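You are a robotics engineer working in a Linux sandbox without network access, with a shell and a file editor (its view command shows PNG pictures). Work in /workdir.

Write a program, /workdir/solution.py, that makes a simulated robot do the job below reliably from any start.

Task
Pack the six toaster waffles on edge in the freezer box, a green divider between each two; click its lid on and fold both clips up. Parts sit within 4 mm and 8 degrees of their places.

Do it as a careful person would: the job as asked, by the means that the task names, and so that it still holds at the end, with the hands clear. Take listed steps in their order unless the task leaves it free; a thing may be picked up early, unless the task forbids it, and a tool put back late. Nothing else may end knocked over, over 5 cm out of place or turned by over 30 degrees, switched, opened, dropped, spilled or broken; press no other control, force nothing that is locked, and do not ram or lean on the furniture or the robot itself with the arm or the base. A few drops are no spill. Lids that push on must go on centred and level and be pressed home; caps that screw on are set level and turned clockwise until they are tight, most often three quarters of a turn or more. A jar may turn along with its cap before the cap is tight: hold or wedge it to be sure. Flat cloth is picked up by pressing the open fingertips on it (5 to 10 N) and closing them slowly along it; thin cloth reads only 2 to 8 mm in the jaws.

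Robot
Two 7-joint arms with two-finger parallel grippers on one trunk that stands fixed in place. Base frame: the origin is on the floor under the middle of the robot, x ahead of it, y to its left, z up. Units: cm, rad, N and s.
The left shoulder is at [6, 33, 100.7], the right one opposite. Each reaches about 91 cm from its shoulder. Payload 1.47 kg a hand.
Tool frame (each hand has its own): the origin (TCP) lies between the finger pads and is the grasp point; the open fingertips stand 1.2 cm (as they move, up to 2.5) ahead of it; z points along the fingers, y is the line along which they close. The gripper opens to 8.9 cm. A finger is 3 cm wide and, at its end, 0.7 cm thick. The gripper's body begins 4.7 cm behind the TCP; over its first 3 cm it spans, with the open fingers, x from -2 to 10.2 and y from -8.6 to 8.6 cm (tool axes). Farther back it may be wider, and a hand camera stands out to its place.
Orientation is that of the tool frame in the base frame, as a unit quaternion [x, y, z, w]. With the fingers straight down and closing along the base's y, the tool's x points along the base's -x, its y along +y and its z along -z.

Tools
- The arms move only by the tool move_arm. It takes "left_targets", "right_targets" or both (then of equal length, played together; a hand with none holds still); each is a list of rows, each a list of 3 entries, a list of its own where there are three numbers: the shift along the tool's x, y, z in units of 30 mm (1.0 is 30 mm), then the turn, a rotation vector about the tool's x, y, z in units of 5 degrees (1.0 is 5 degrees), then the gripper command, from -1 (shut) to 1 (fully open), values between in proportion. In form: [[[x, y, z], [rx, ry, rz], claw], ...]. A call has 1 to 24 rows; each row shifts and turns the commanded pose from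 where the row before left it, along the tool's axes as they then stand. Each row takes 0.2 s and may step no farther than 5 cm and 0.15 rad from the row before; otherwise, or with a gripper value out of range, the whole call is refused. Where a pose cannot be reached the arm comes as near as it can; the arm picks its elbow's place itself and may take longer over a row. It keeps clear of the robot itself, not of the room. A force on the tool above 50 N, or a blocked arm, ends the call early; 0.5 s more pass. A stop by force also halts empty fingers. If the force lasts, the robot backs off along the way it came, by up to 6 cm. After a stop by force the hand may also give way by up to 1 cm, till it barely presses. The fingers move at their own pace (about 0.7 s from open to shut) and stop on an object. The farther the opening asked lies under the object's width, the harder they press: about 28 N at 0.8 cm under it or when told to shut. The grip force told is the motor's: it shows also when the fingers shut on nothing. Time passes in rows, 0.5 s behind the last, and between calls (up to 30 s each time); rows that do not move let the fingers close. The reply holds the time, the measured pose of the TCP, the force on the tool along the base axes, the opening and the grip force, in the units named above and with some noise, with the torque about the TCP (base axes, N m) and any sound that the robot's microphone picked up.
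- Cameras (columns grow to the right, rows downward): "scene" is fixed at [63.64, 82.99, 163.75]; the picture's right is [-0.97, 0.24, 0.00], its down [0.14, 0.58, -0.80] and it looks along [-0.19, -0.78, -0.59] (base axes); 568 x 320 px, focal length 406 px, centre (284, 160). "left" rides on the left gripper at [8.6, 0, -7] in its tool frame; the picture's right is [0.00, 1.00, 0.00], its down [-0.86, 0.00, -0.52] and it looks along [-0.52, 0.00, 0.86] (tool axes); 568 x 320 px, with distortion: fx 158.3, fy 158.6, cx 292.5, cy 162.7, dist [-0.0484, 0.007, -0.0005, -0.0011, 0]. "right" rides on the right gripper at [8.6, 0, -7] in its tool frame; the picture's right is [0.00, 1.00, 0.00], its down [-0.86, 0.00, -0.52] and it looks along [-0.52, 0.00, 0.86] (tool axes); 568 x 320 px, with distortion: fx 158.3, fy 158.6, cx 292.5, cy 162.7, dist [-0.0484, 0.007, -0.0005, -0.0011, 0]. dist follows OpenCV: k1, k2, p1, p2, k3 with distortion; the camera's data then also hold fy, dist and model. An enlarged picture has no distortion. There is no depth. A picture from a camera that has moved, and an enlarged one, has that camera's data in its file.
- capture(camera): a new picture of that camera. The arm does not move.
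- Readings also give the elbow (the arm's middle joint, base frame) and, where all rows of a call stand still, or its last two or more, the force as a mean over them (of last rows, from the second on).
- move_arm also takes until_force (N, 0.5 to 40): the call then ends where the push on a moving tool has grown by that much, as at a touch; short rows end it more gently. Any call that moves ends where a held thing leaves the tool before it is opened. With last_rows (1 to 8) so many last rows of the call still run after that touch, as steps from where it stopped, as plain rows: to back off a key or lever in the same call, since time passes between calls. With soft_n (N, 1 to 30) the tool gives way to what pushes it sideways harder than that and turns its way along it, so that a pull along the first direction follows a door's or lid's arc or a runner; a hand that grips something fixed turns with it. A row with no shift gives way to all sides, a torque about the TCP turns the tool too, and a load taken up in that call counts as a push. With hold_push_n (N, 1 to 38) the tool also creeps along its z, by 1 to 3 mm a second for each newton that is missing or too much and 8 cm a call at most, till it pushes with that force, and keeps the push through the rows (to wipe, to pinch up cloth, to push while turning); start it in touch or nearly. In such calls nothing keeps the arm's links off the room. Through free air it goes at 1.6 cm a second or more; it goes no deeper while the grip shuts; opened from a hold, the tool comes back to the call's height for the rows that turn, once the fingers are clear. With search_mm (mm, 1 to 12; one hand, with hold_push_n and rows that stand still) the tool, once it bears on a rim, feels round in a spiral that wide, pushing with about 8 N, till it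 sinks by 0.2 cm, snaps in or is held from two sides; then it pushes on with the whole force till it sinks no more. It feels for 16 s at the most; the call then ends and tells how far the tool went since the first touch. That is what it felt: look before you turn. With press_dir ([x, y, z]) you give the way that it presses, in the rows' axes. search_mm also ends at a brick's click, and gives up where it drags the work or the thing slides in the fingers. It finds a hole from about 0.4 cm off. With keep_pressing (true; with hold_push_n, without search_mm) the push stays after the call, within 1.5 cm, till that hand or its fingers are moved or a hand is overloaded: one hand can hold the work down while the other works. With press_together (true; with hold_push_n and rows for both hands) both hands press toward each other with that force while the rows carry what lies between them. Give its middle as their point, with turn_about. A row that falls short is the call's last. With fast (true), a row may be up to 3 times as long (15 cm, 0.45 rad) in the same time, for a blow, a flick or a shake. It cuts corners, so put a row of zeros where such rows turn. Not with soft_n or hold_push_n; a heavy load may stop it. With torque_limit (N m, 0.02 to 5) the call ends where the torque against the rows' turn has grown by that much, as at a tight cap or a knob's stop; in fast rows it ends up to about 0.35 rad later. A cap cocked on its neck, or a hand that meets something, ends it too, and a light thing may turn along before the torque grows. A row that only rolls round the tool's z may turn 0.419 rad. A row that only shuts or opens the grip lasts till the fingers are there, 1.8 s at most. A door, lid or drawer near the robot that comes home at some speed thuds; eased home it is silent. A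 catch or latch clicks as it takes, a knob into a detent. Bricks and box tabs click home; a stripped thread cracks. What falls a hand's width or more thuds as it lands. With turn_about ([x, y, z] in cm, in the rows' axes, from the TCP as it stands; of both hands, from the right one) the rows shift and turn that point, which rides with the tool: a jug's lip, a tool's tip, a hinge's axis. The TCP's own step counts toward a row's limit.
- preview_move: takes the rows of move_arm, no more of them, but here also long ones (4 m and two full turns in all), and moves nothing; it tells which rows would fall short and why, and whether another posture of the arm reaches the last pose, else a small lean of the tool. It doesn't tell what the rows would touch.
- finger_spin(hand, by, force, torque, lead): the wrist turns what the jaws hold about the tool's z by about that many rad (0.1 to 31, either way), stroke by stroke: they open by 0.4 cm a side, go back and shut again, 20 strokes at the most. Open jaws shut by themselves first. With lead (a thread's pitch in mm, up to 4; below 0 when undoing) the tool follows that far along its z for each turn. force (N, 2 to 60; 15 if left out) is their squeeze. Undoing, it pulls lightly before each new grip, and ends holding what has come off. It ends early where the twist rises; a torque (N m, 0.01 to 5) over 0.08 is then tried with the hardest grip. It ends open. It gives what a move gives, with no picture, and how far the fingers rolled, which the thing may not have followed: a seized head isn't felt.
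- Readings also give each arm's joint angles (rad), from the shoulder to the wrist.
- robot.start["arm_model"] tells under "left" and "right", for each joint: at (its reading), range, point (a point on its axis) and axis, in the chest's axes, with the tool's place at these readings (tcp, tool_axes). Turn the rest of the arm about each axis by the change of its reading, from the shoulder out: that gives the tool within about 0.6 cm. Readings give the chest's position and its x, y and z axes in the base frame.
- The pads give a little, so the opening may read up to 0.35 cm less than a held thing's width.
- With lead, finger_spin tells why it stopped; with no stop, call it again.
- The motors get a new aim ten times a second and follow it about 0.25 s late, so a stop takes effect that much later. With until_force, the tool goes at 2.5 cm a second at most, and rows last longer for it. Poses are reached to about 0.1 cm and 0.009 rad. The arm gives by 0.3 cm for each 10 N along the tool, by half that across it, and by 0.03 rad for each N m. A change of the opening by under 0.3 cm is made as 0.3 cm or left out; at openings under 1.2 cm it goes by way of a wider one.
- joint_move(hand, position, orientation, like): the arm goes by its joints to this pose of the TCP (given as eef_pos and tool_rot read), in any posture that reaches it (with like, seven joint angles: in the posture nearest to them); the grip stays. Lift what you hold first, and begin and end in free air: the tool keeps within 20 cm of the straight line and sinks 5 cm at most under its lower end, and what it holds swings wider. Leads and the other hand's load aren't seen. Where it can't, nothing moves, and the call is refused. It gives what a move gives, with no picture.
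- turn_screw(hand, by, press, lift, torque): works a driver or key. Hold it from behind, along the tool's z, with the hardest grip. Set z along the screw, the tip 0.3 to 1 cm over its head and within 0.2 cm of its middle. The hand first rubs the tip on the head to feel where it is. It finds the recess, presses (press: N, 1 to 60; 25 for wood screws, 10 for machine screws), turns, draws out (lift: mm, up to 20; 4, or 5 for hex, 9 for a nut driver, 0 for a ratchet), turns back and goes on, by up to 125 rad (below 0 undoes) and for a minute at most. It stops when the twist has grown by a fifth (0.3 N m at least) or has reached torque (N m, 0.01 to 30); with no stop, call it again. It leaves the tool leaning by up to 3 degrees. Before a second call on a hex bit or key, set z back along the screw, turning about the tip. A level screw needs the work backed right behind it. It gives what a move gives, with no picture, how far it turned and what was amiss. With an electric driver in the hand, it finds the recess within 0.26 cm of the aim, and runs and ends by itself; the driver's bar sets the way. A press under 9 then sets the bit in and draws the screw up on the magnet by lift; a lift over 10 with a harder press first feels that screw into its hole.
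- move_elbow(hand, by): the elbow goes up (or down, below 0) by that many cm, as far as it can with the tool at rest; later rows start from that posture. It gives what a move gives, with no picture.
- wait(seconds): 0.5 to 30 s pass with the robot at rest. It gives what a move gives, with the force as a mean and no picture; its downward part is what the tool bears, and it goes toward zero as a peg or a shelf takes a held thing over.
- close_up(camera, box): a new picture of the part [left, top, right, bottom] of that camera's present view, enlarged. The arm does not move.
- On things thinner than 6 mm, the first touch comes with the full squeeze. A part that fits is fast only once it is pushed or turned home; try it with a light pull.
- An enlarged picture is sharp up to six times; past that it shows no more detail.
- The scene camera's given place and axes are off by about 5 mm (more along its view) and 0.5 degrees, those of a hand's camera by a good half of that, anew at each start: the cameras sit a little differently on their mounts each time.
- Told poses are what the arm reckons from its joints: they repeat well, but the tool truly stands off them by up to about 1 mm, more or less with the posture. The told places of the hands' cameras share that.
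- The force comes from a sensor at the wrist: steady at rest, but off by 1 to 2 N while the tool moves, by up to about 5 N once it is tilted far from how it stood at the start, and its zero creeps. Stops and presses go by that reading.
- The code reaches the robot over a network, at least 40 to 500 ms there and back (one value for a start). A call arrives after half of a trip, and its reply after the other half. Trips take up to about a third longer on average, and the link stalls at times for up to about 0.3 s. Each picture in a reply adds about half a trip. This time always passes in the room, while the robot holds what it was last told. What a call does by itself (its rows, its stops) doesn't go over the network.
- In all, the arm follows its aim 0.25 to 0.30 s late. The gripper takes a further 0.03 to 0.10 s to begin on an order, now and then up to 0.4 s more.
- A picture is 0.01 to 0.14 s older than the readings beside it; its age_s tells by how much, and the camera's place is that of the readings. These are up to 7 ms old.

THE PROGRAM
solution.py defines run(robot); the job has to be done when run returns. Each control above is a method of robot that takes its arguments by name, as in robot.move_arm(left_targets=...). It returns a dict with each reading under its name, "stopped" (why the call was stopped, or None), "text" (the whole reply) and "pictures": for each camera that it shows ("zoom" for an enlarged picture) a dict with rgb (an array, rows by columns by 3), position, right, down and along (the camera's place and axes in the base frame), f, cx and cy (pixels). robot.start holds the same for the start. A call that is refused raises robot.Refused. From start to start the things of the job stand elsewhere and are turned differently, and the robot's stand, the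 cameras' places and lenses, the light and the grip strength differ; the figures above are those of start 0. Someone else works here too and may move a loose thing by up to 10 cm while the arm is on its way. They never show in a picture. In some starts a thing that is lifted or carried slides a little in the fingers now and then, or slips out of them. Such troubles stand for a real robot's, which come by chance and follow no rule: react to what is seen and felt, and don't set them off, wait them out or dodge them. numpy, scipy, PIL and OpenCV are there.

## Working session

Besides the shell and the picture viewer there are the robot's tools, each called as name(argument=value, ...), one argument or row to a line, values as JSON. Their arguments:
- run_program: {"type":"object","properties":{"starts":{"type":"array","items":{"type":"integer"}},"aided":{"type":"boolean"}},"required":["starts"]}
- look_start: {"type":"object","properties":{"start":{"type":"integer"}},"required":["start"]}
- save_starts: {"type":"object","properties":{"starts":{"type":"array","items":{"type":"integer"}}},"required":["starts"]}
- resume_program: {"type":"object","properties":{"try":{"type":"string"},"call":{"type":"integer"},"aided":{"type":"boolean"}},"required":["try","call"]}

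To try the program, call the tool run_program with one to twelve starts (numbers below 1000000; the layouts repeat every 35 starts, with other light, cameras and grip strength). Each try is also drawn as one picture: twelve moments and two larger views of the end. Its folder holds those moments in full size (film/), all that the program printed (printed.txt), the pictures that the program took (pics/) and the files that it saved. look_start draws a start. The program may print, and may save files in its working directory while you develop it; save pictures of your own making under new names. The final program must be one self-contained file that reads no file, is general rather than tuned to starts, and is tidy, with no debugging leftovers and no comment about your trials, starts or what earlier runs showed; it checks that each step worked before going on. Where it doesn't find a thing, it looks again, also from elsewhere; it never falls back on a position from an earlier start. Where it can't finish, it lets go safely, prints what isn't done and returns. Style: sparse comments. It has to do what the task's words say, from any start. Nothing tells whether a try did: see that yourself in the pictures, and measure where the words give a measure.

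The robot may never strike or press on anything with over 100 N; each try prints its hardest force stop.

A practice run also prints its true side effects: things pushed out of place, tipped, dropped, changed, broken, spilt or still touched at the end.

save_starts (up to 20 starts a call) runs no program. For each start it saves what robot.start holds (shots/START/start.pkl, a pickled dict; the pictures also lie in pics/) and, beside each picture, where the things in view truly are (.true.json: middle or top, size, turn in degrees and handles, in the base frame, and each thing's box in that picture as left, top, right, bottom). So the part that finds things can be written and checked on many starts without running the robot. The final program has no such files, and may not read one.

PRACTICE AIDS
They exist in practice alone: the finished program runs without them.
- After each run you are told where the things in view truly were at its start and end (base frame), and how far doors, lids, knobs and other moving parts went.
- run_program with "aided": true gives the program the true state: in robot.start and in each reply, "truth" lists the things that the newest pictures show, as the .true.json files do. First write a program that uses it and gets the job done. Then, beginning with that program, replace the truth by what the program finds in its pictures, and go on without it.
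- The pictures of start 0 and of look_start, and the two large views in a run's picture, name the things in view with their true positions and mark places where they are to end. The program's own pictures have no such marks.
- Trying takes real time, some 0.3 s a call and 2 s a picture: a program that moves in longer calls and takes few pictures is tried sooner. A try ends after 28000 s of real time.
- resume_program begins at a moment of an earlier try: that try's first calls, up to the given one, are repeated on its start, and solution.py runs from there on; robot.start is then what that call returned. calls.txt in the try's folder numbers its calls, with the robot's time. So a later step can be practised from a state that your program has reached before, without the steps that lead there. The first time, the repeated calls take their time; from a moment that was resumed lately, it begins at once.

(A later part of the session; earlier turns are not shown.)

View /workdir/v/a.jpg

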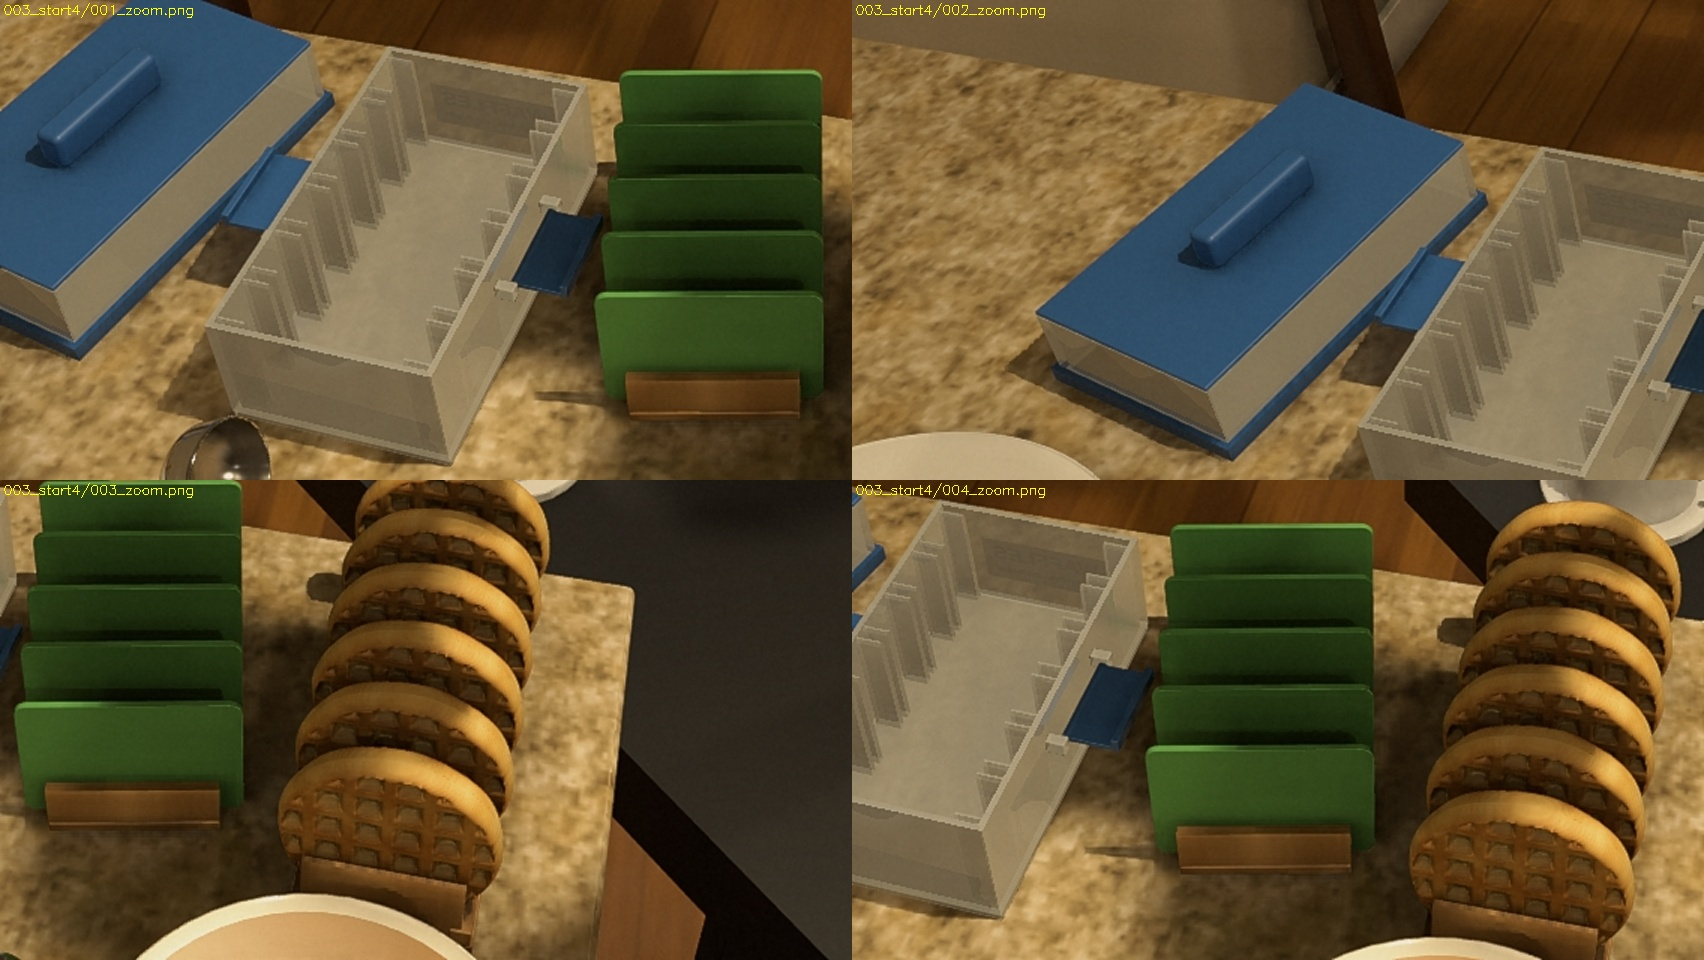

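View /workdir/v/b.jpg

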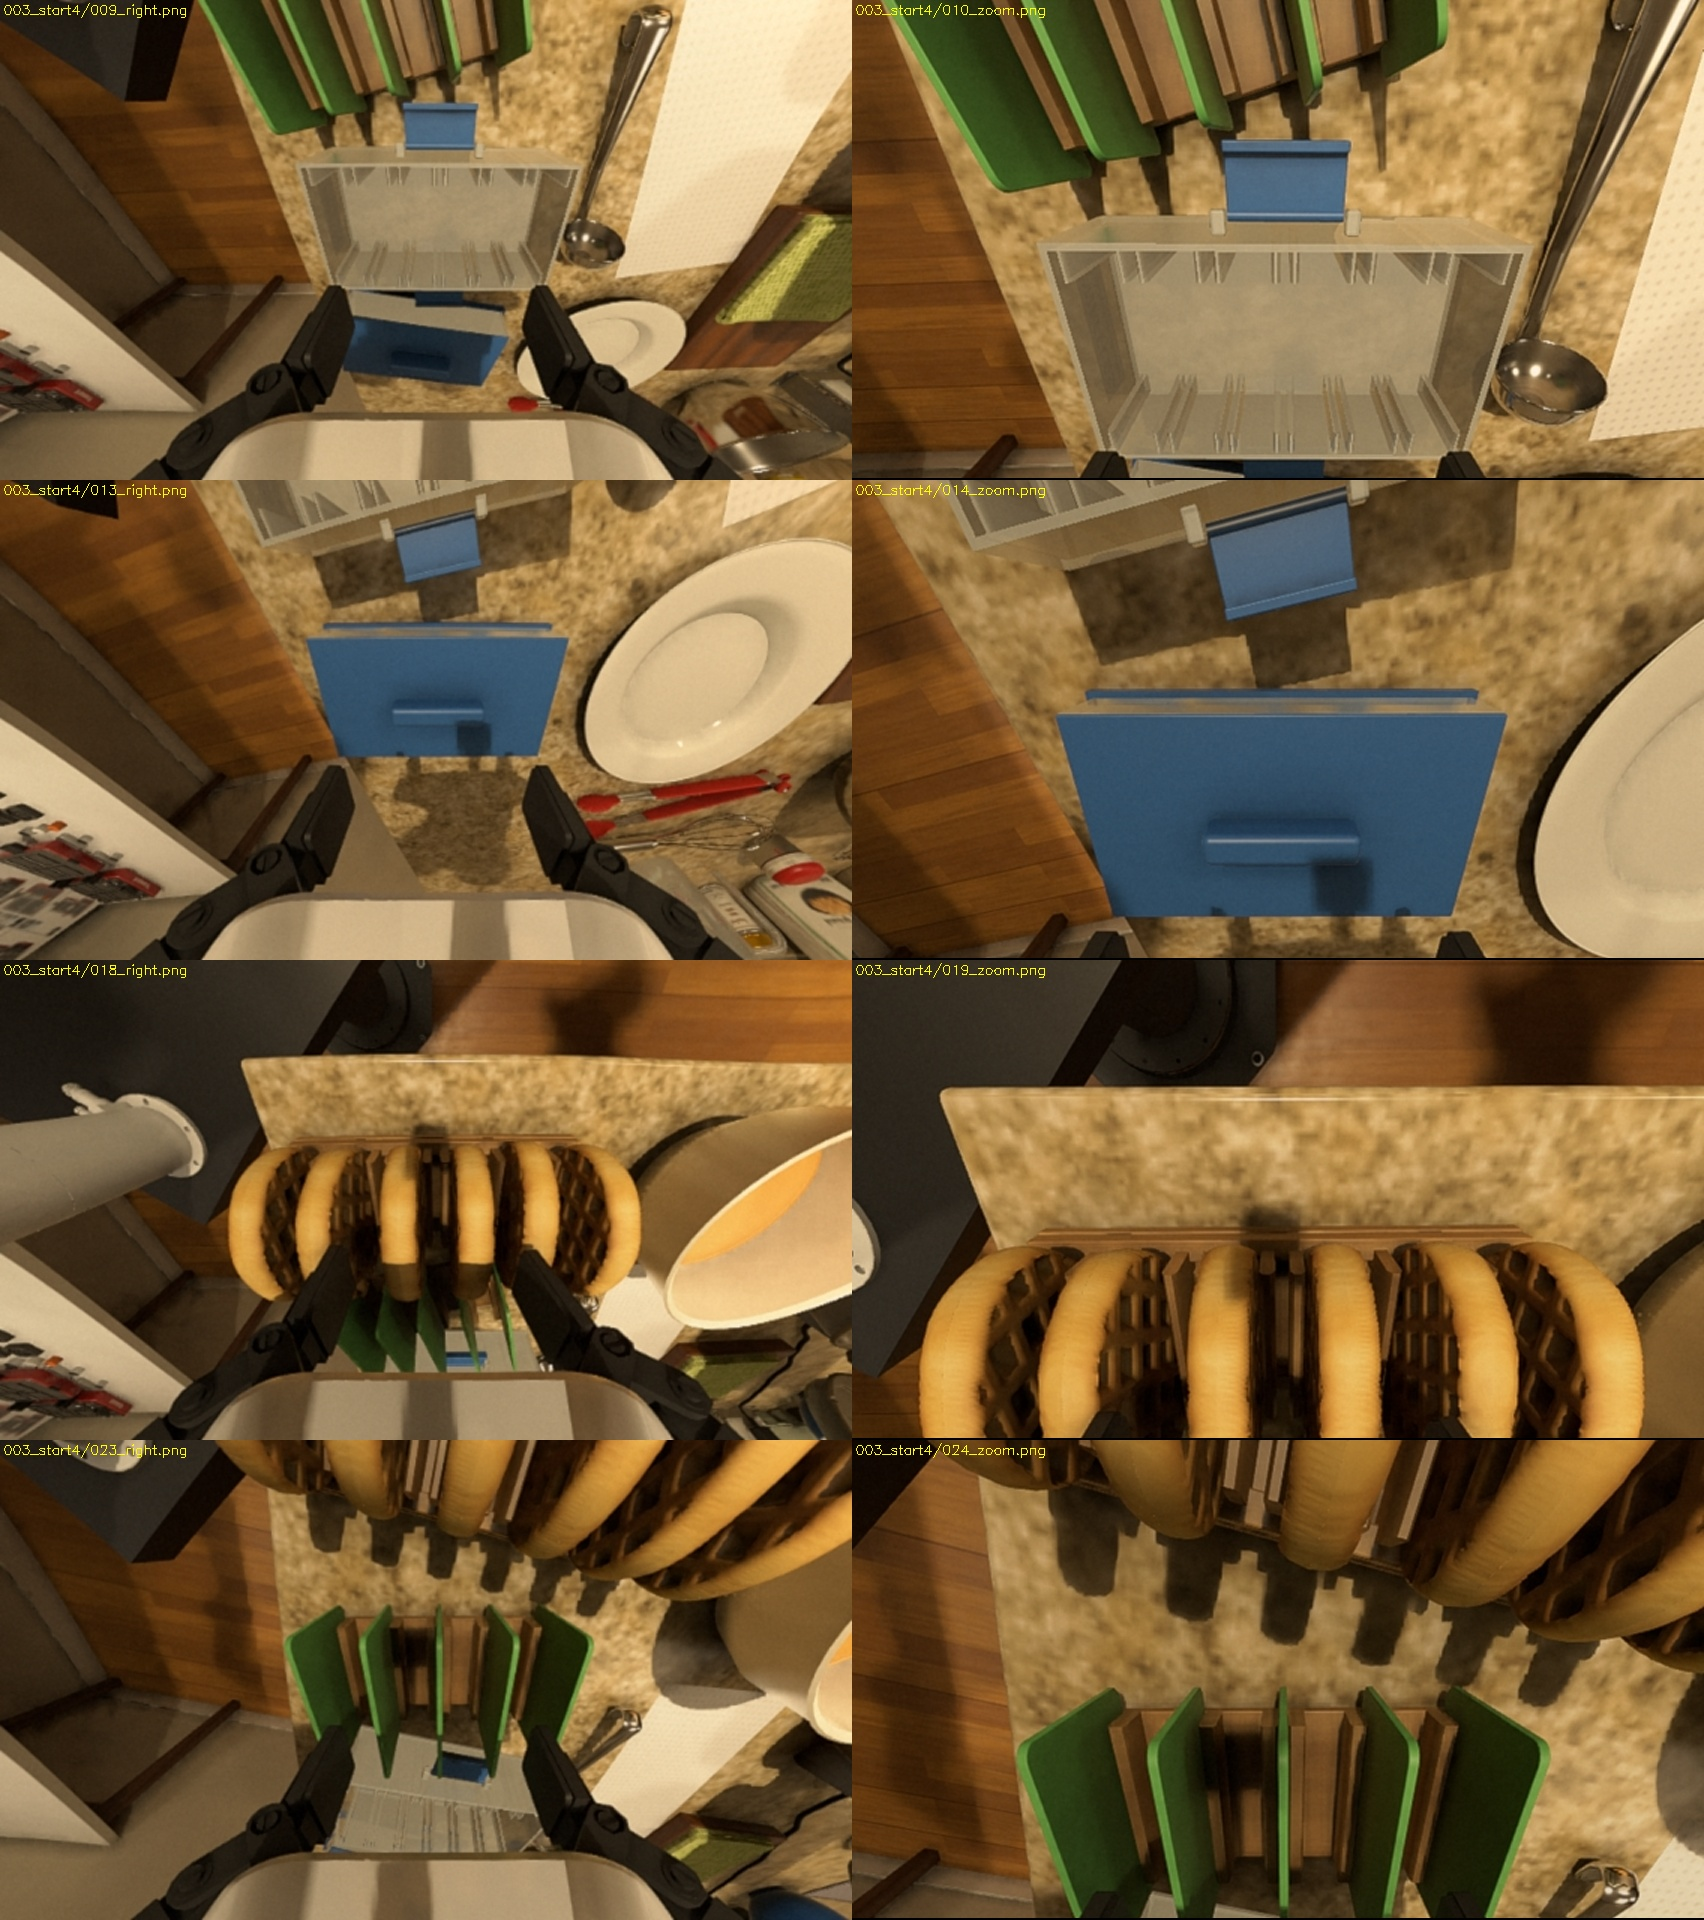

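```bash
cd /workdir; cat > dev/lay.py <<'E'
import json,pickle,numpy as np
def layout(s):
    th={}
    for c in ['scene','left','right']:
        for t in json.load(open(f'/workdir/shots/{s}/pics/000_{c}.true.json'))['things']:
            th[(t['name'],tuple(t['centre']))]=t
    out={}
    for k,t in th.items(): out.setdefault(k[0],[]).append(t)
    return out
def start(s): return pickle.load(open(f'/workdir/shots/{s}/start.pkl','rb'))
E
cat > /tmp/c.py <<'E'
import sys; sys.path.insert(0,'dev')
from lay import *
from scipy.spatial.transform import Rotation as Rot
def slack(S,p,z):
    w=p-24.7*z-S; a=w@z; r=np.linalg.norm(w-a*z)
    return 64.9-np.hypot(a,r-7.6)
def zdir(yaw,lean): return np.array([np.sin(lean)*np.cos(yaw),np.sin(lean)*np.sin(yaw),-np.cos(lean)])
for s in range(35):
    L=layout(s); b=L['freezer box'][0]; l=L['freezer box lid'][0]; st=start(s)
    S=np.array([6,33 if s==32 else -33,100.7]); S2=S*[1,-1,1]
    y=np.radians(b['yaw']); c=np.array(b['centre']); rad=np.arctan2(*(c-S)[1::-1])
    if np.cos(y-rad)<0: y+=np.pi
    u=np.array([-np.sin(y),np.cos(y),0])
    def need(ps,yaw,m=1.5):
        for a in range(0,90):
            if min(slack(S,p,zdir(yaw,np.radians(a))) for p in ps)>m: return a
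        return 99
    wl=need([np.r_[(c+k*u)[:2],112] for k in(-7.3,7.3)],y); w2=need([np.r_[(c+k*u)[:2],109.5] for k in(-7.3,7.3)],y); dl=need([np.r_[(c+k*u)[:2],107.5] for k in(-5.8,5.8)],y)
    lc=np.array(l['centre']); lr=np.arctan2(*(lc-S)[1::-1]); o=[]
    for k in (90,0):
        ly=np.radians(l['yaw']+k)
        if np.cos(ly-lr)<0: ly+=np.pi
        o.append(need([np.r_[lc[:2],100]],ly,1))
    pic=st['pictures']['right']; R=Rot.from_quat(st['right_tool_rot']).as_matrix()
    print(s,'box d %.0f other %.0f'%(np.linalg.norm((c-S)[:2]),np.linalg.norm((c-S2)[:2])),'lean w',wl,w2,'d',dl,'lid d %.0f'%np.linalg.norm((lc-S)[:2]),'narrow/long',o,'gap %.0f'%np.linalg.norm(lc-c),np.round(R.T@(pic['position']-st['right_eef_pos']),1),np.round(R.T@pic['along'],2),pic['f'],pic['rgb'].shape[:2])
E
python3 /tmp/c.py
```

```text
0 box d 55 other 77 lean w 4 0 d 0 lid d 73 narrow/long [14, 33] gap 23 [ 8.7 -0.  -7.1] [-0.52 -0.    0.86] 158.3 (320, 568)
1 box d 58 other 82 lean w 24 16 d 3 lid d 76 narrow/long [99, 21] gap 25 [ 8.6 -0.1 -7.1] [-0.52 -0.    0.86] 158.3 (320, 568)
2 box d 58 other 82 lean w 15 10 d 1 lid d 77 narrow/long [48, 25] gap 25 [ 8.7  0.1 -7.1] [-0.52  0.    0.86] 158.3 (320, 568)
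3 box d 63 other 75 lean w 36 31 d 21 lid d 84 narrow/long [99, 43] gap 32 [ 8.7 -0.  -7.1] [-0.52  0.    0.86] 158.3 (320, 568)
4 box d 53 other 75 lean w 0 0 d 0 lid d 62 narrow/long [0, 0] gap 18 [ 8.7  0.  -7.1] [-0.52 -0.    0.86] 158.3 (320, 568)
5 box d 61 other 78 lean w 29 24 d 14 lid d 71 narrow/long [12, 11] gap 16 [ 8.7  0.  -7.1] [-0.52 -0.    0.86] 158.3 (320, 568)
6 box d 59 other 89 lean w 8 4 d 0 lid d 77 narrow/long [99, 23] gap 22 [ 8.6  0.1 -7.1] [-0.52  0.    0.86] 158.3 (320, 568)
7 box d 57 other 78 lean w 6 1 d 0 lid d 72 narrow/long [57, 12] gap 22 [ 8.6  0.1 -7.1] [-0.52 -0.    0.86] 158.3 (320, 568)
8 box d 63 other 84 lean w 22 18 d 12 lid d 78 narrow/long [38, 32] gap 24 [ 8.7  0.  -7.1] [-0.52 -0.    0.86] 158.3 (320, 568)
9 box d 58 other 80 lean w 30 22 d 6 lid d 74 narrow/long [20, 26] gap 23 [ 8.6  0.  -7.1] [-0.52 -0.    0.86] 158.3 (320, 568)
10 box d 56 other 76 lean w 29 17 d 0 lid d 69 narrow/long [7, 8] gap 21 [ 8.6 -0.  -7.1] [-0.52  0.    0.86] 158.3 (320, 568)
11 box d 55 other 83 lean w 4 0 d 0 lid d 72 narrow/long [14, 15] gap 22 [ 8.6  0.  -7.1] [-0.52  0.    0.86] 158.3 (320, 568)
12 box d 64 other 77 lean w 99 99 d 64 lid d 79 narrow/long [29, 99] gap 25 [ 8.7  0.  -7.1] [-0.52  0.    0.86] 158.3 (320, 568)
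13 box d 59 other 82 lean w 11 7 d 2 lid d 80 narrow/long [48, 40] gap 26 [ 8.6  0.1 -7.1] [-0.52  0.    0.86] 158.3 (320, 568)
14 box d 54 other 88 lean w 0 0 d 0 lid d 73 narrow/long [14, 28] gap 22 [ 8.7 -0.  -7.1] [-0.52  0.    0.86] 158.3 (320, 568)
15 box d 58 other 82 lean w 13 8 d 1 lid d 71 narrow/long [24, 10] gap 18 [ 8.7  0.1 -7.1] [-0.52 -0.    0.86] 158.3 (320, 568)
16 box d 57 other 78 lean w 4 0 d 0 lid d 68 narrow/long [3, 3] gap 17 [ 8.6 -0.  -7.1] [-0.52 -0.    0.86] 158.3 (320, 568)
17 box d 55 other 78 lean w 4 0 d 0 lid d 73 narrow/long [23, 15] gap 25 [ 8.6 -0.1 -7.1] [-0.52 -0.    0.86] 158.3 (320, 568)
18 box d 59 other 81 lean w 21 15 d 6 lid d 70 narrow/long [12, 8] gap 18 [ 8.7 -0.  -7.1] [-0.52 -0.    0.86] 158.3 (320, 568)
19 box d 53 other 80 lean w 8 0 d 0 lid d 69 narrow/long [6, 11] gap 23 [ 8.6 -0.1 -7.1] [-0.52  0.    0.86] 158.3 (320, 568)
20 box d 59 other 87 lean w 19 14 d 5 lid d 73 narrow/long [39, 14] gap 19 [ 8.5 -0.  -7.1] [-0.52 -0.    0.86] 158.3 (320, 568)
21 box d 53 other 80 lean w 0 0 d 0 lid d 71 narrow/long [11, 22] gap 24 [ 8.7  0.  -7.1] [-0.52 -0.    0.86] 158.3 (320, 568)
22 box d 64 other 85 lean w 46 41 d 30 lid d 81 narrow/long [34, 99] gap 24 [ 8.5 -0.  -7.1] [-0.52 -0.    0.86] 158.3 (320, 568)
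23 box d 52 other 79 lean w 0 0 d 0 lid d 74 narrow/long [16, 99] gap 30 [ 8.6 -0.  -7.1] [-0.52  0.    0.86] 158.3 (320, 568)
24 box d 62 other 78 lean w 44 38 d 25 lid d 79 narrow/long [99, 30] gap 29 [ 8.6 -0.1 -7.1] [-0.52  0.    0.86] 158.3 (320, 568)
25 box d 54 other 77 lean w 2 0 d 0 lid d 69 narrow/long [7, 5] gap 23 [ 8.7 -0.1 -7.1] [-0.52 -0.    0.86] 158.3 (320, 568)
26 box d 57 other 85 lean w 12 7 d 0 lid d 73 narrow/long [23, 17] gap 24 [ 8.6 -0.1 -7.1] [-0.52  0.    0.86] 158.3 (320, 568)
27 box d 57 other 85 lean w 24 16 d 0 lid d 74 narrow/long [32, 17] gap 25 [ 8.6 -0.1 -7.1] [-0.52 -0.    0.86] 158.3 (320, 568)
28 box d 50 other 77 lean w 0 0 d 0 lid d 67 narrow/long [2, 1] gap 23 [ 8.6  0.1 -7.1] [-0.52 -0.    0.86] 158.3 (320, 568)
29 box d 56 other 74 lean w 7 1 d 0 lid d 68 narrow/long [6, 3] gap 22 [ 8.7  0.1 -7.1] [-0.52 -0.    0.86] 158.3 (320, 568)
30 box d 59 other 78 lean w 25 18 d 7 lid d 73 narrow/long [21, 20] gap 27 [ 8.7 -0.  -7.1] [-0.52 -0.    0.86] 158.3 (320, 568)
31 box d 60 other 79 lean w 29 23 d 12 lid d 77 narrow/long [39, 29] gap 26 [ 8.6 -0.1 -7.1] [-0.52 -0.    0.86] 158.3 (320, 568)
32 box d 59 other 83 lean w 2 0 d 0 lid d 80 narrow/long [99, 28] gap 21 [ 8.6  0.  -7.1] [-0.52 -0.    0.86] 158.3 (320, 568)
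33 box d 58 other 80 lean w 25 17 d 3 lid d 69 narrow/long [8, 7] gap 20 [ 8.6 -0.1 -7.1] [-0.52  0.    0.86] 158.3 (320, 568)
34 box d 56 other 88 lean w 0 0 d 0 lid d 74 narrow/long [24, 18] gap 24 [ 8.7  0.  -7.1] [-0.52  0.    0.86] 158.3 (320, 568)
```

```bash
cd /workdir; cat > /tmp/c.py <<'E'
import sys; sys.path.insert(0,'dev')
from lay import *
m=start(0)['arm_model']['right']; P=np.array(m['point']); print(np.linalg.norm(P[3]-P[1]),np.linalg.norm(P[5]-P[3]), np.array(m['tool_axes'])@(np.array(m['tcp'])-P[5]))
def slack(S,p,z):
    w=p-24.7*z-S; a=w@z; r=np.linalg.norm(w-a*z)
    return 64.88-np.hypot(a,r-7.6)
def zdir(yaw,lean): return np.array([np.sin(lean)*np.cos(yaw),np.sin(lean)*np.sin(yaw),-np.cos(lean)])
for s in (1,3,5,8,9,10,12,22,24,31):
  L=layout(s); b=L['freezer box'][0]
  for sy in (-33,33):
    S=np.array([6,sy,100.7])
    y=np.radians(b['yaw']); c=np.array(b['centre']); rad=np.arctan2(*(c-S)[1::-1])
    if np.cos(y-rad)<0: y+=np.pi
    u=np.array([-np.sin(y),np.cos(y),0])
    for nm,k,z in (('w',7.25,106.6),('d',5.8,104)):
        print(s,sy,nm,[round(float(min(slack(S,np.r_[(c+kk*u)[:2],z]-2.45*zdir(y,np.radians(a)),zdir(y,np.radians(a))) for kk in(k,-k))),1) for a in (0,15,25,35,45,55,65,75)])
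E
python3 /tmp/c.py
```

```text
29.766335011216952 35.113921740529065 [-5.552358  5.185674 24.6774  ]
1 -33 w [-0.8, 1.8, 3.6, 5.4, 7.0, 8.5, 9.8, 10.9]
1 -33 d [1.6, 4.3, 6.1, 7.8, 9.4, 10.8, 11.9, 12.8]
1 33 w [-18.2, -11.2, -6.7, -2.4, 1.4, 4.6, 6.9, 8.3]
1 33 d [-16.8, -9.8, -5.2, -1.0, 2.7, 5.8, 7.9, 9.1]
3 -33 w [-5.1, -1.4, 1.0, 3.4, 5.6, 7.6, 9.2, 10.5]
3 -33 d [-2.8, 0.9, 3.4, 5.7, 7.9, 9.7, 11.3, 12.4]
3 33 w [-10.9, -3.5, 1.3, 5.8, 9.9, 13.3, 15.7, 17.0]
3 33 d [-9.6, -2.3, 2.5, 7.0, 11.0, 14.2, 16.4, 17.4]
5 -33 w [-3.5, 0.2, 2.6, 4.9, 7.1, 9.1, 10.8, 12.0]
5 -33 d [-1.1, 2.6, 5.0, 7.3, 9.4, 11.3, 12.8, 14.0]
5 33 w [-13.8, -6.5, -1.8, 2.8, 6.8, 10.1, 12.4, 13.6]
5 33 d [-12.6, -5.3, -0.5, 3.9, 7.8, 11.0, 13.1, 14.1]
8 -33 w [-3.9, 1.2, 4.6, 7.8, 10.8, 13.5, 15.7, 17.3]
8 -33 d [-1.8, 3.4, 6.8, 10.0, 13.0, 15.5, 17.6, 19.1]
8 33 w [-25.2, -24.9, -24.6, -24.3, -23.9, -23.6, -23.2, -22.8]
8 33 d [-22.9, -22.6, -22.4, -22.1, -21.9, -21.6, -21.4, -21.1]
9 -33 w [-1.2, 1.0, 2.4, 3.9, 5.3, 6.6, 7.7, 8.6]
9 -33 d [1.3, 3.5, 4.9, 6.3, 7.6, 8.8, 9.8, 10.5]
9 33 w [-16.9, -10.0, -5.6, -1.3, 2.4, 5.6, 7.9, 9.4]
9 33 d [-15.4, -8.5, -4.0, 0.1, 3.8, 6.8, 9.0, 10.3]
10 -33 w [0.3, 1.7, 2.7, 3.7, 4.7, 5.6, 6.5, 7.2]
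10 -33 d [2.9, 4.3, 5.2, 6.1, 7.0, 7.8, 8.5, 9.1]
10 33 w [-13.9, -7.3, -2.9, 1.2, 4.9, 8.0, 10.4, 12.0]
10 33 d [-12.3, -5.6, -1.3, 2.8, 6.5, 9.5, 11.7, 13.1]
12 -33 w [-6.8, -5.2, -4.1, -3.0, -2.0, -1.0, -0.1, 0.6]
12 -33 d [-4.3, -2.8, -1.7, -0.7, 0.3, 1.1, 1.9, 2.4]
12 33 w [-14.5, -7.9, -3.6, 0.4, 4.1, 7.2, 9.6, 11.2]
12 33 d [-12.9, -6.3, -1.9, 2.1, 5.7, 8.7, 10.9, 12.4]
22 -33 w [-6.3, -3.1, -0.9, 1.2, 3.1, 4.9, 6.4, 7.5]
22 -33 d [-4.0, -0.7, 1.5, 3.5, 5.4, 7.0, 8.4, 9.4]
22 33 w [-21.2, -14.1, -9.5, -5.2, -1.4, 1.7, 4.0, 5.3]
22 33 d [-19.9, -12.8, -8.2, -3.9, -0.2, 2.8, 4.9, 6.0]
24 -33 w [-4.6, -1.9, -0.1, 1.7, 3.4, 4.9, 6.2, 7.3]
24 -33 d [-2.2, 0.5, 2.4, 4.1, 5.7, 7.1, 8.3, 9.2]
24 33 w [-14.6, -7.5, -2.9, 1.5, 5.4, 8.6, 11.0, 12.4]
24 33 d [-13.2, -6.1, -1.5, 2.8, 6.7, 9.8, 12.0, 13.2]
31 -33 w [-2.6, 0.5, 2.6, 4.6, 6.6, 8.3, 9.8, 10.9]
31 -33 d [-0.2, 2.9, 5.0, 7.0, 8.9, 10.5, 11.8, 12.9]
31 33 w [-14.7, -7.5, -2.8, 1.7, 5.7, 8.9, 11.3, 12.6]
31 33 d [-13.3, -6.1, -1.4, 3.0, 6.8, 10.0, 12.1, 13.2]
```

```bash
cd /workdir; cat > dev/base.py <<'E'
import numpy as np, cv2, pickle
from scipy.spatial.transform import Rotation as Rot
np.set_printoptions(precision=2, suppress=True, linewidth=200)
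rad = np.radians
def frame(yaw, lean=0.0):
    c, s = np.cos(yaw), np.sin(yaw)
    return np.array([[c, s, 0], [s, -c, 0], [0, 0, -1.0]]) @ Rot.from_rotvec([0, lean, 0]).as_matrix()
def Rz(a): return Rot.from_rotvec([0,0,a]).as_matrix()
PICS = {}
def save(): pickle.dump(PICS, open('pics.pkl','wb'))
class Arm:
    def __init__(s, robot, hand):
        s.r, s.h = robot, hand
        s.take(robot.start); s.g = s.opening
    def take(s, rep):
        s.rep = rep
        s.p = np.array(rep[s.h+'_eef_pos']); s.R = Rot.from_quat(rep[s.h+'_tool_rot']).as_matrix()
        s.f = np.array(rep[s.h+'_force']); s.opening = rep[s.h+'_opening']; s.q = np.array(rep[s.h+'_joint angles'])
    def path(s, poses, g=None, step=4.0, n=1, quiet=False, **kw):
        if g is not None: s.g = g
        rows = []; pc, Rc = s.p, s.R
        for p, R in poses:
            p = np.array(p, float)
            rv = Rot.from_matrix(Rc.T @ R).as_rotvec()
            m = max(n, int(np.ceil(np.linalg.norm(p-pc)/step)), int(np.ceil(np.linalg.norm(rv)/0.14)))
            d = (p-pc)/m
            for i in range(m):
                rows.append([(Rc.T@d/3).tolist(), (rv/m/np.radians(5)).tolist(), float(np.clip(s.g/8.9*2-1,-1,1))])
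                Rc = Rc @ Rot.from_rotvec(rv/m).as_matrix()
            pc = p
        for i in range(0, len(rows), 24):
            rep = s.r.move_arm(**{s.h+'_targets': rows[i:i+24]}, **kw)
            s.take(rep)
            if rep['stopped']: print('STOP', rep['stopped']); break
        extra = [l for l in rep['text'].split('\n') if not l.startswith(('left','right','chest','time'))]
        if not quiet: print('go', p, 'err', s.p-p, np.degrees(Rot.from_matrix(R.T@s.R).as_rotvec()), 'F', s.f, 'o', s.opening, rep[s.h+'_grip_force'], 't', rep['time_s'], extra or '')
        return rep
    def go(s, p=None, R=None, g=None, **kw):
        return s.path([(s.p if p is None else p, s.R if R is None else R)], g, **kw)
    def grip(s, g, n=1, **kw):
        s.g = g
        rep = s.r.move_arm(**{s.h+'_targets': [[[0,0,0],[0,0,0],float(np.clip(g/8.9*2-1,-1,1))]]*n}, **kw); s.take(rep)
        extra = [l for l in rep['text'].split('\n') if not l.startswith(('left','right','chest','time'))]
        print('grip', g, s.opening, rep[s.h+'_grip_force'], 'p', s.p, 'F', s.f, rep['stopped'] or '', extra or '')
    def pic(s, name, box=None):
        rep = s.r.capture(camera=s.h) if box is None else s.r.close_up(camera=s.h, box=box)
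        pic = dict(list(rep['pictures'].values())[0]); pic.update(p=s.p, R=s.R, q=s.q, opening=s.opening, truth=rep.get('truth'), keys=list(rep))
        PICS[name] = pic; return pic
def scene(robot, name, at, w=60):
    c = SC[0]; d = np.array(at)-c['position']
    u = c['cx']+c['f']*d@c['right']/(d@c['along']); v = c['cy']+c['f']*d@c['down']/(d@c['along'])
    h = w*0.563
    rep = robot.close_up(camera='scene', box=[int(max(0,u-w)), int(max(0,v-h)), int(min(568,u+w)), int(min(320,v+h))])
    PICS[name] = dict(rep['pictures']['zoom']); return rep
SC = []
def things(rep, name): return [t for t in rep['truth'] if t['name']==name]
E
cat dev/base.py > solution.py; cat >> solution.py <<'E'

def run(robot):
    SC.append(robot.start['pictures']['scene'])
    b = things(robot.start,'freezer box')[0]; c = np.array(b['centre']); y = rad(b['yaw'])
    L = Arm(robot, 'left'); L.go([30, 40, 125])
    A = Arm(robot, 'right')
    A.path([([35,-25,118],frame(rad(100))),([45,-25,115],frame(0))]); print(A.q)
    for i in range(3): A.grip(8.9)
    k = 0
    for yaw, lean, d in [(0,30,17),(60,30,17),(120,30,17),(170,30,17),(90,5,17),(45,55,18),(-60,30,17),(0,5,15),(0,55,17),(0,30,25)]:
        R = frame(y+rad(yaw), rad(lean)); al = R@[-0.52,0,0.855]
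        cam = np.r_[c[:2],97.6] - d*al
        A.go(cam - R@[8.6,0,-7], R); print(A.q)
        A.pic(f'c{k}'); A.pic(f'z{k}', [172,95,412,230]); k += 1
    print(PICS['c0']['keys'])
    R = frame(y, rad(30)); al = R@[-0.52,0,0.855]
    A.go(np.r_[c[:2],97.6] - 14.5*al - R@[8.6,0,-7] + Rz(y)@[4.5,0,0], R)
    A.pic('slot', [245,136,340,189])
    R = frame(y, rad(-5)); al = R@[-0.52,0,0.855]
    A.go(np.r_[c[:2],96] - 16*al - R@[8.6,0,-7] + Rz(y)@[-4.5,0,0], R)
    A.pic('slot2', [245,136,340,189])
    R = frame(y+rad(90), rad(0)); al = R@[-0.52,0,0.855]
    A.go(np.r_[c[:2],96] - 17*al - R@[8.6,0,-7] + Rz(y)@[-5.5,0,0], R)
    A.pic('slot3', [245,136,340,189])
    A.go([45,-25,112], frame(rad(-30),0))
    for g in (8.9,6,4,3,2.2,1.5,0):
        A.grip(g); A.pic(f'g{g}')
        if g in (8.9,2.2,0): scene(robot, f's{g}', A.p+[0,0,2], 48)
    A.go(None, frame(rad(60),0), 2.2); scene(robot, 'sfront', A.p+[0,0,2], 48)
    save()
E
```

```text
(no output)
```

run_program(
  starts=[4],
  aided=true,
)

```text
start 4: the program ran to its end; ended at 62 s after 61 calls; force stops 0; side effects: none; picture: runs/004_start4/film.png
truly, at the start (base frame, cm): freezer box middle [57.7, -21.5, 94.3], turned -47.0 degrees; divider middle [41.4, -19.8, 95.3], turned -32.0 degrees; divider middle [43.3, -16.7, 95.3], turned -32.0 degrees; divider middle [45.2, -13.6, 95.3], turned -32.0 degrees; divider middle [47.1, -10.6, 95.3], turned -32.0 degrees; divider middle [49.0, -7.5, 95.3], turned -32.0 degrees; toaster waffle middle [29.0, -10.0, 96.7], turned -45.0 degrees; toaster waffle middle [31.6, -7.3, 96.7], turned -45.0 degrees; toaster waffle middle [34.2, -4.7, 96.7], turned -45.0 degrees; toaster waffle middle [36.9, -2.1, 96.7], turned -45.0 degrees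; toaster waffle middle [39.5, 0.5, 96.7], turned -45.0 degrees; toaster waffle middle [42.1, 3.1, 96.7], turned -45.0 degrees; freezer box lid middle [68.3, -36.2, 94.5], turned -59.0 degrees; toast rack middle [35.5, -3.4, 93.2], turned -45.0 degrees; divider holder middle [45.2, -13.6, 92.4], turned -32.0 degrees; left box clip middle [52.4, -15.7, 95.9], turned to 90.0 degrees (shut 0.0, open 90.0)
truly, at the end (base frame, cm): freezer box middle [57.7, -21.5, 94.3], turned -47.0 degrees; divider middle [41.4, -19.8, 95.3], turned -32.0 degrees; divider middle [43.3, -16.7, 95.3], turned -32.0 degrees; divider middle [45.2, -13.6, 95.3], turned -32.0 degrees; divider middle [47.1, -10.6, 95.3], turned -32.0 degrees; divider middle [49.0, -7.5, 95.3], turned -32.0 degrees; toaster waffle middle [29.0, -10.0, 96.7], turned -45.0 degrees; toaster waffle middle [31.6, -7.3, 96.7], turned -45.0 degrees; toaster waffle middle [34.2, -4.7, 96.7], turned -45.0 degrees; toaster waffle middle [36.9, -2.1, 96.7], turned -45.0 degrees; toaster waffle middle [39.5, 0.5, 96.7], turned -45.0 degrees; toaster waffle middle [42.1, 3.1, 96.7], turned -45.0 degrees; freezer box lid middle [68.3, -36.2, 94.5], turned -59.0 degrees; left box clip middle [52.4, -15.7, 95.9], turned to 90.0 degrees (shut 0.0, open 90.0); divider holder middle [45.2, -13.6, 92.4], turned -32.0 degrees; right box clip middle [63.0, -27.2, 95.9], turned to 90.0 degrees (shut 0.0, open 90.0)
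truly, parts that move: left box clip turns from 0 (shut) to 90 (open) degrees: 90 at the start, 90 to 90 on the way, 90 at the end; right box clip turns from 0 (shut) to 90 (open) degrees: 90 at the start, 90 to 90 on the way, 90 at the end
4 0.06 0.03] [ 0.18  0.02 -0.09] F [-1.3  0.3  0.6] o 8.87 0.0 t 13.4 
[ 0.35 -0.02  0.13  1.94 -0.56  1.13  1.52]
go [ 54.23 -22.3  104.25] err [-0.04  0.01 -0.04] [-0.17 -0.15  0.12] F [ 0.3  0.5 -0.1] o 8.87 0.1 t 16.1 
[ 0.53 -0.31 -0.29  2.33 -0.16  0.59  0.12]
go [ 56.66 -24.9  104.25] err [ 0.03 -0.08  0.07] [-0.13 -0.15 -0.2 ] F [0.9 0.2 0.1] o 8.87 0.1 t 18.9 
[ 0.87 -0.02 -0.9   1.94  0.54  1.13 -1.53]
go [ 59.64 -24.49 104.25] err [-0.01  0.01 -0.04] [-0.06  0.09  0.15] F [0.8 0.4 0.2] o 8.87 0.0 t 21.4 
[ 0.44  0.59 -0.76  1.18  0.76  1.9  -2.35]
go [ 57.39 -21.78 105.13] err [ 0.01 -0.09  0.05] [-0.02  0.04  0.14] F [ 0.1 -0.2 -0.3] o 8.87 0.0 t 24.7 
[ 1.31  0.26 -1.26  1.69  0.31  1.31 -0.75]
go [ 51.27 -21.28 103.03] err [-0.03  0.17 -0.04] [ 0.18 -0.08 -0.1 ] F [-0.7  0.9  0.7] o 8.87 0.0 t 27.7 
[ 0.57 -0.46 -0.32  2.59 -1.5   0.34  1.56]
go [ 58.74 -18.1  104.25] err [-0.02 -0.16  0.  ] [ 0.03 -0.25  0.1 ] F [-1.2 -0.1 -0.2] o 8.87 0.1 t 31.6 
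[ 0.55  0.58 -0.16  1.06 -0.32  1.84  2.23]
go [ 56.81 -20.55 103.33] err [-0.04  0.07  0.02] [-0.11  0.18 -0.29] F [-0.5 -0.1  0.1] o 8.87 0.0 t 34.6 
[ 0.33  0.12 -0.05  1.72 -0.08  1.26  1.11]
go [ 53.58 -17.09 102.12] err [-0.02  0.03  0.02] [-0.06 -0.15  0.55] F [-2.   0.3  0.9] o 8.87 0.0 t 37.1 
[ 0.55  0.01  0.14  2.1  -1.05  1.23  2.01]
go [ 55.4  -19.03 112.25] err [ 0.12  0.06 -0.03] [-0.09 -0.12 -0.21] F [-1.2 -0.3  0.1] o 8.87 0.1 t 39.1 
[ 0.45 -0.02  0.04  1.73 -0.52  1.32  1.41]
['stopped', 'text', 'taken', 'truth', 'pictures']
go [ 58.3  -22.15 101.74] err [ 0.03 -0.07  0.04] [-0.06  0.01 -0.15] F [-1.   0.6  0.4] o 8.87 0.1 t 40.8 
go [ 54.84 -18.43 102.68] err [-0.06  0.07 -0.01] [ 0.02 -0.13  0.07] F [ 0.2 -0.2 -0.1] o 8.87 0.0 t 42.9 
go [ 54.12 -17.31 103.53] err [ 0.04 -0.02 -0.08] [-0.06 -0.15 -0.07] F [-0.2 -0.3  0.1] o 8.87 0.1 t 46.1 
go [ 45. -25. 112.] err [-0.03  0.03  0.  ] [-0.05  0.25  0.13] F [ 0.  -0.2 -0.3] o 8.87 0.1 t 49.0 
grip 8.9 8.87 0.0 p [ 44.97 -24.97 111.99] F [ 0.1 -0.2 -0.1]  
grip 6 5.98 0.0 p [ 44.97 -24.98 111.99] F [ 0.1  0.1 -0.2]  
grip 4 4.01 0.1 p [ 44.97 -24.97 111.99] F [ 0.  -0.1 -0.3]  
grip 3 2.99 0.1 p [ 44.97 -24.97 111.99] F [ 0.  -0.2 -0.2]  
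grip 2.2 2.21 0.1 p [ 44.97 -24.97 111.99] F [ 0.1 -0.2  0. ]  
grip 1.5 1.5 0.1 p [ 44.97 -24.97 111.99] F [ 0.1 -0.2 -0.2]  
grip 0 0.0 22.4 p [ 44.97 -24.97 111.99] F [ 0.1 -0.2 -0.2]  
go [ 44.97 -24.97 111.99] err [-0.01  0.02  0.03] [-0.06  0.1   0.1 ] F [ 0.1 -0.2 -0.1] o 2.21 0.0 t 61.7
```

```bash
cd /workdir; head -14 runs/004_start4/printed.txt; cat > dev/pm.py <<'E'
import sys,cv2,numpy as np,pickle,glob
run=sorted(glob.glob(f'/workdir/runs/{sys.argv[1]}*'))[-1]
P=pickle.load(open(run+'/pics.pkl','rb'))
out=sys.argv[2]; cols=int(sys.argv[3]); sc=float(sys.argv[4]); fs=sys.argv[5:] or list(P)
ims=[]
for f in fs:
    im=np.ascontiguousarray(P[f]['rgb'][:,:,::-1]); im=cv2.resize(im,None,fx=sc,fy=sc,interpolation=cv2.INTER_CUBIC if sc>1 else cv2.INTER_AREA)
    cv2.putText(im,f,(3,14),0,0.45,(0,255,255),1); ims.append(im)
H=max(i.shape[0] for i in ims);W=max(i.shape[1] for i in ims)
ims=[np.pad(i,((0,H-i.shape[0]),(0,W-i.shape[1]),(0,0))) for i in ims]
while len(ims)%cols: ims.append(ims[0]*0)
cv2.imwrite(out,np.vstack([np.hstack(ims[i:i+cols]) for i in range(0,len(ims),cols)]),[cv2.IMWRITE_JPEG_QUALITY,92])
E
python3 dev/pm.py 004 v/a.jpg 2 1.5 slot slot2 slot3 z0 z5 z8; python3 dev/pm.py 004 v/b.jpg 3 1 g8.9 g2.2 g0 s8.9 s2.2 sfront
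```

```text
go [ 30.  40. 125.] err [ 0.08 -0.16  0.02] [-0.11 -0.11  0.  ] F [ 0.2 -0.3 -0.2] o 8.87 0.1 t 3.4 
go [ 45. -25. 115.] err [ 0.04 -0.01  0.11] [ 0.    0.11 -0.23] F [0.2 0.  0.2] o 8.87 0.0 t 8.7 
[ 0.38 -0.24 -0.15  1.76 -0.04  1.62  0.23]
grip 8.9 8.87 0.0 p [ 45.01 -25.02 115.06] F [-0.1  0.  -0.1]  
grip 8.9 8.87 0.1 p [ 45.01 -25.02 115.06] F [-0.1 -0.1 -0.3]  
grip 8.9 8.87 0.0 p [ 45.01 -25.02 115.06] F [ 0.  -0.1 -0.3]  
go [ 55.27 -18.9  104.25] err [0.04 0.06 0.03] [ 0.18  0.02 -0.09] F [-1.3  0.3  0.6] o 8.87 0.0 t 13.4 
[ 0.35 -0.02  0.13  1.94 -0.56  1.13  1.52]
go [ 54.23 -22.3  104.25] err [-0.04  0.01 -0.04] [-0.17 -0.15  0.12] F [ 0.3  0.5 -0.1] o 8.87 0.1 t 16.1 
[ 0.53 -0.31 -0.29  2.33 -0.16  0.59  0.12]
go [ 56.66 -24.9  104.25] err [ 0.03 -0.08  0.07] [-0.13 -0.15 -0.2 ] F [0.9 0.2 0.1] o 8.87 0.1 t 18.9 
[ 0.87 -0.02 -0.9   1.94  0.54  1.13 -1.53]
go [ 59.64 -24.49 104.25] err [-0.01  0.01 -0.04] [-0.06  0.09  0.15] F [0.8 0.4 0.2] o 8.87 0.0 t 21.4 
[ 0.44  0.59 -0.76  1.18  0.76  1.9  -2.35]
```

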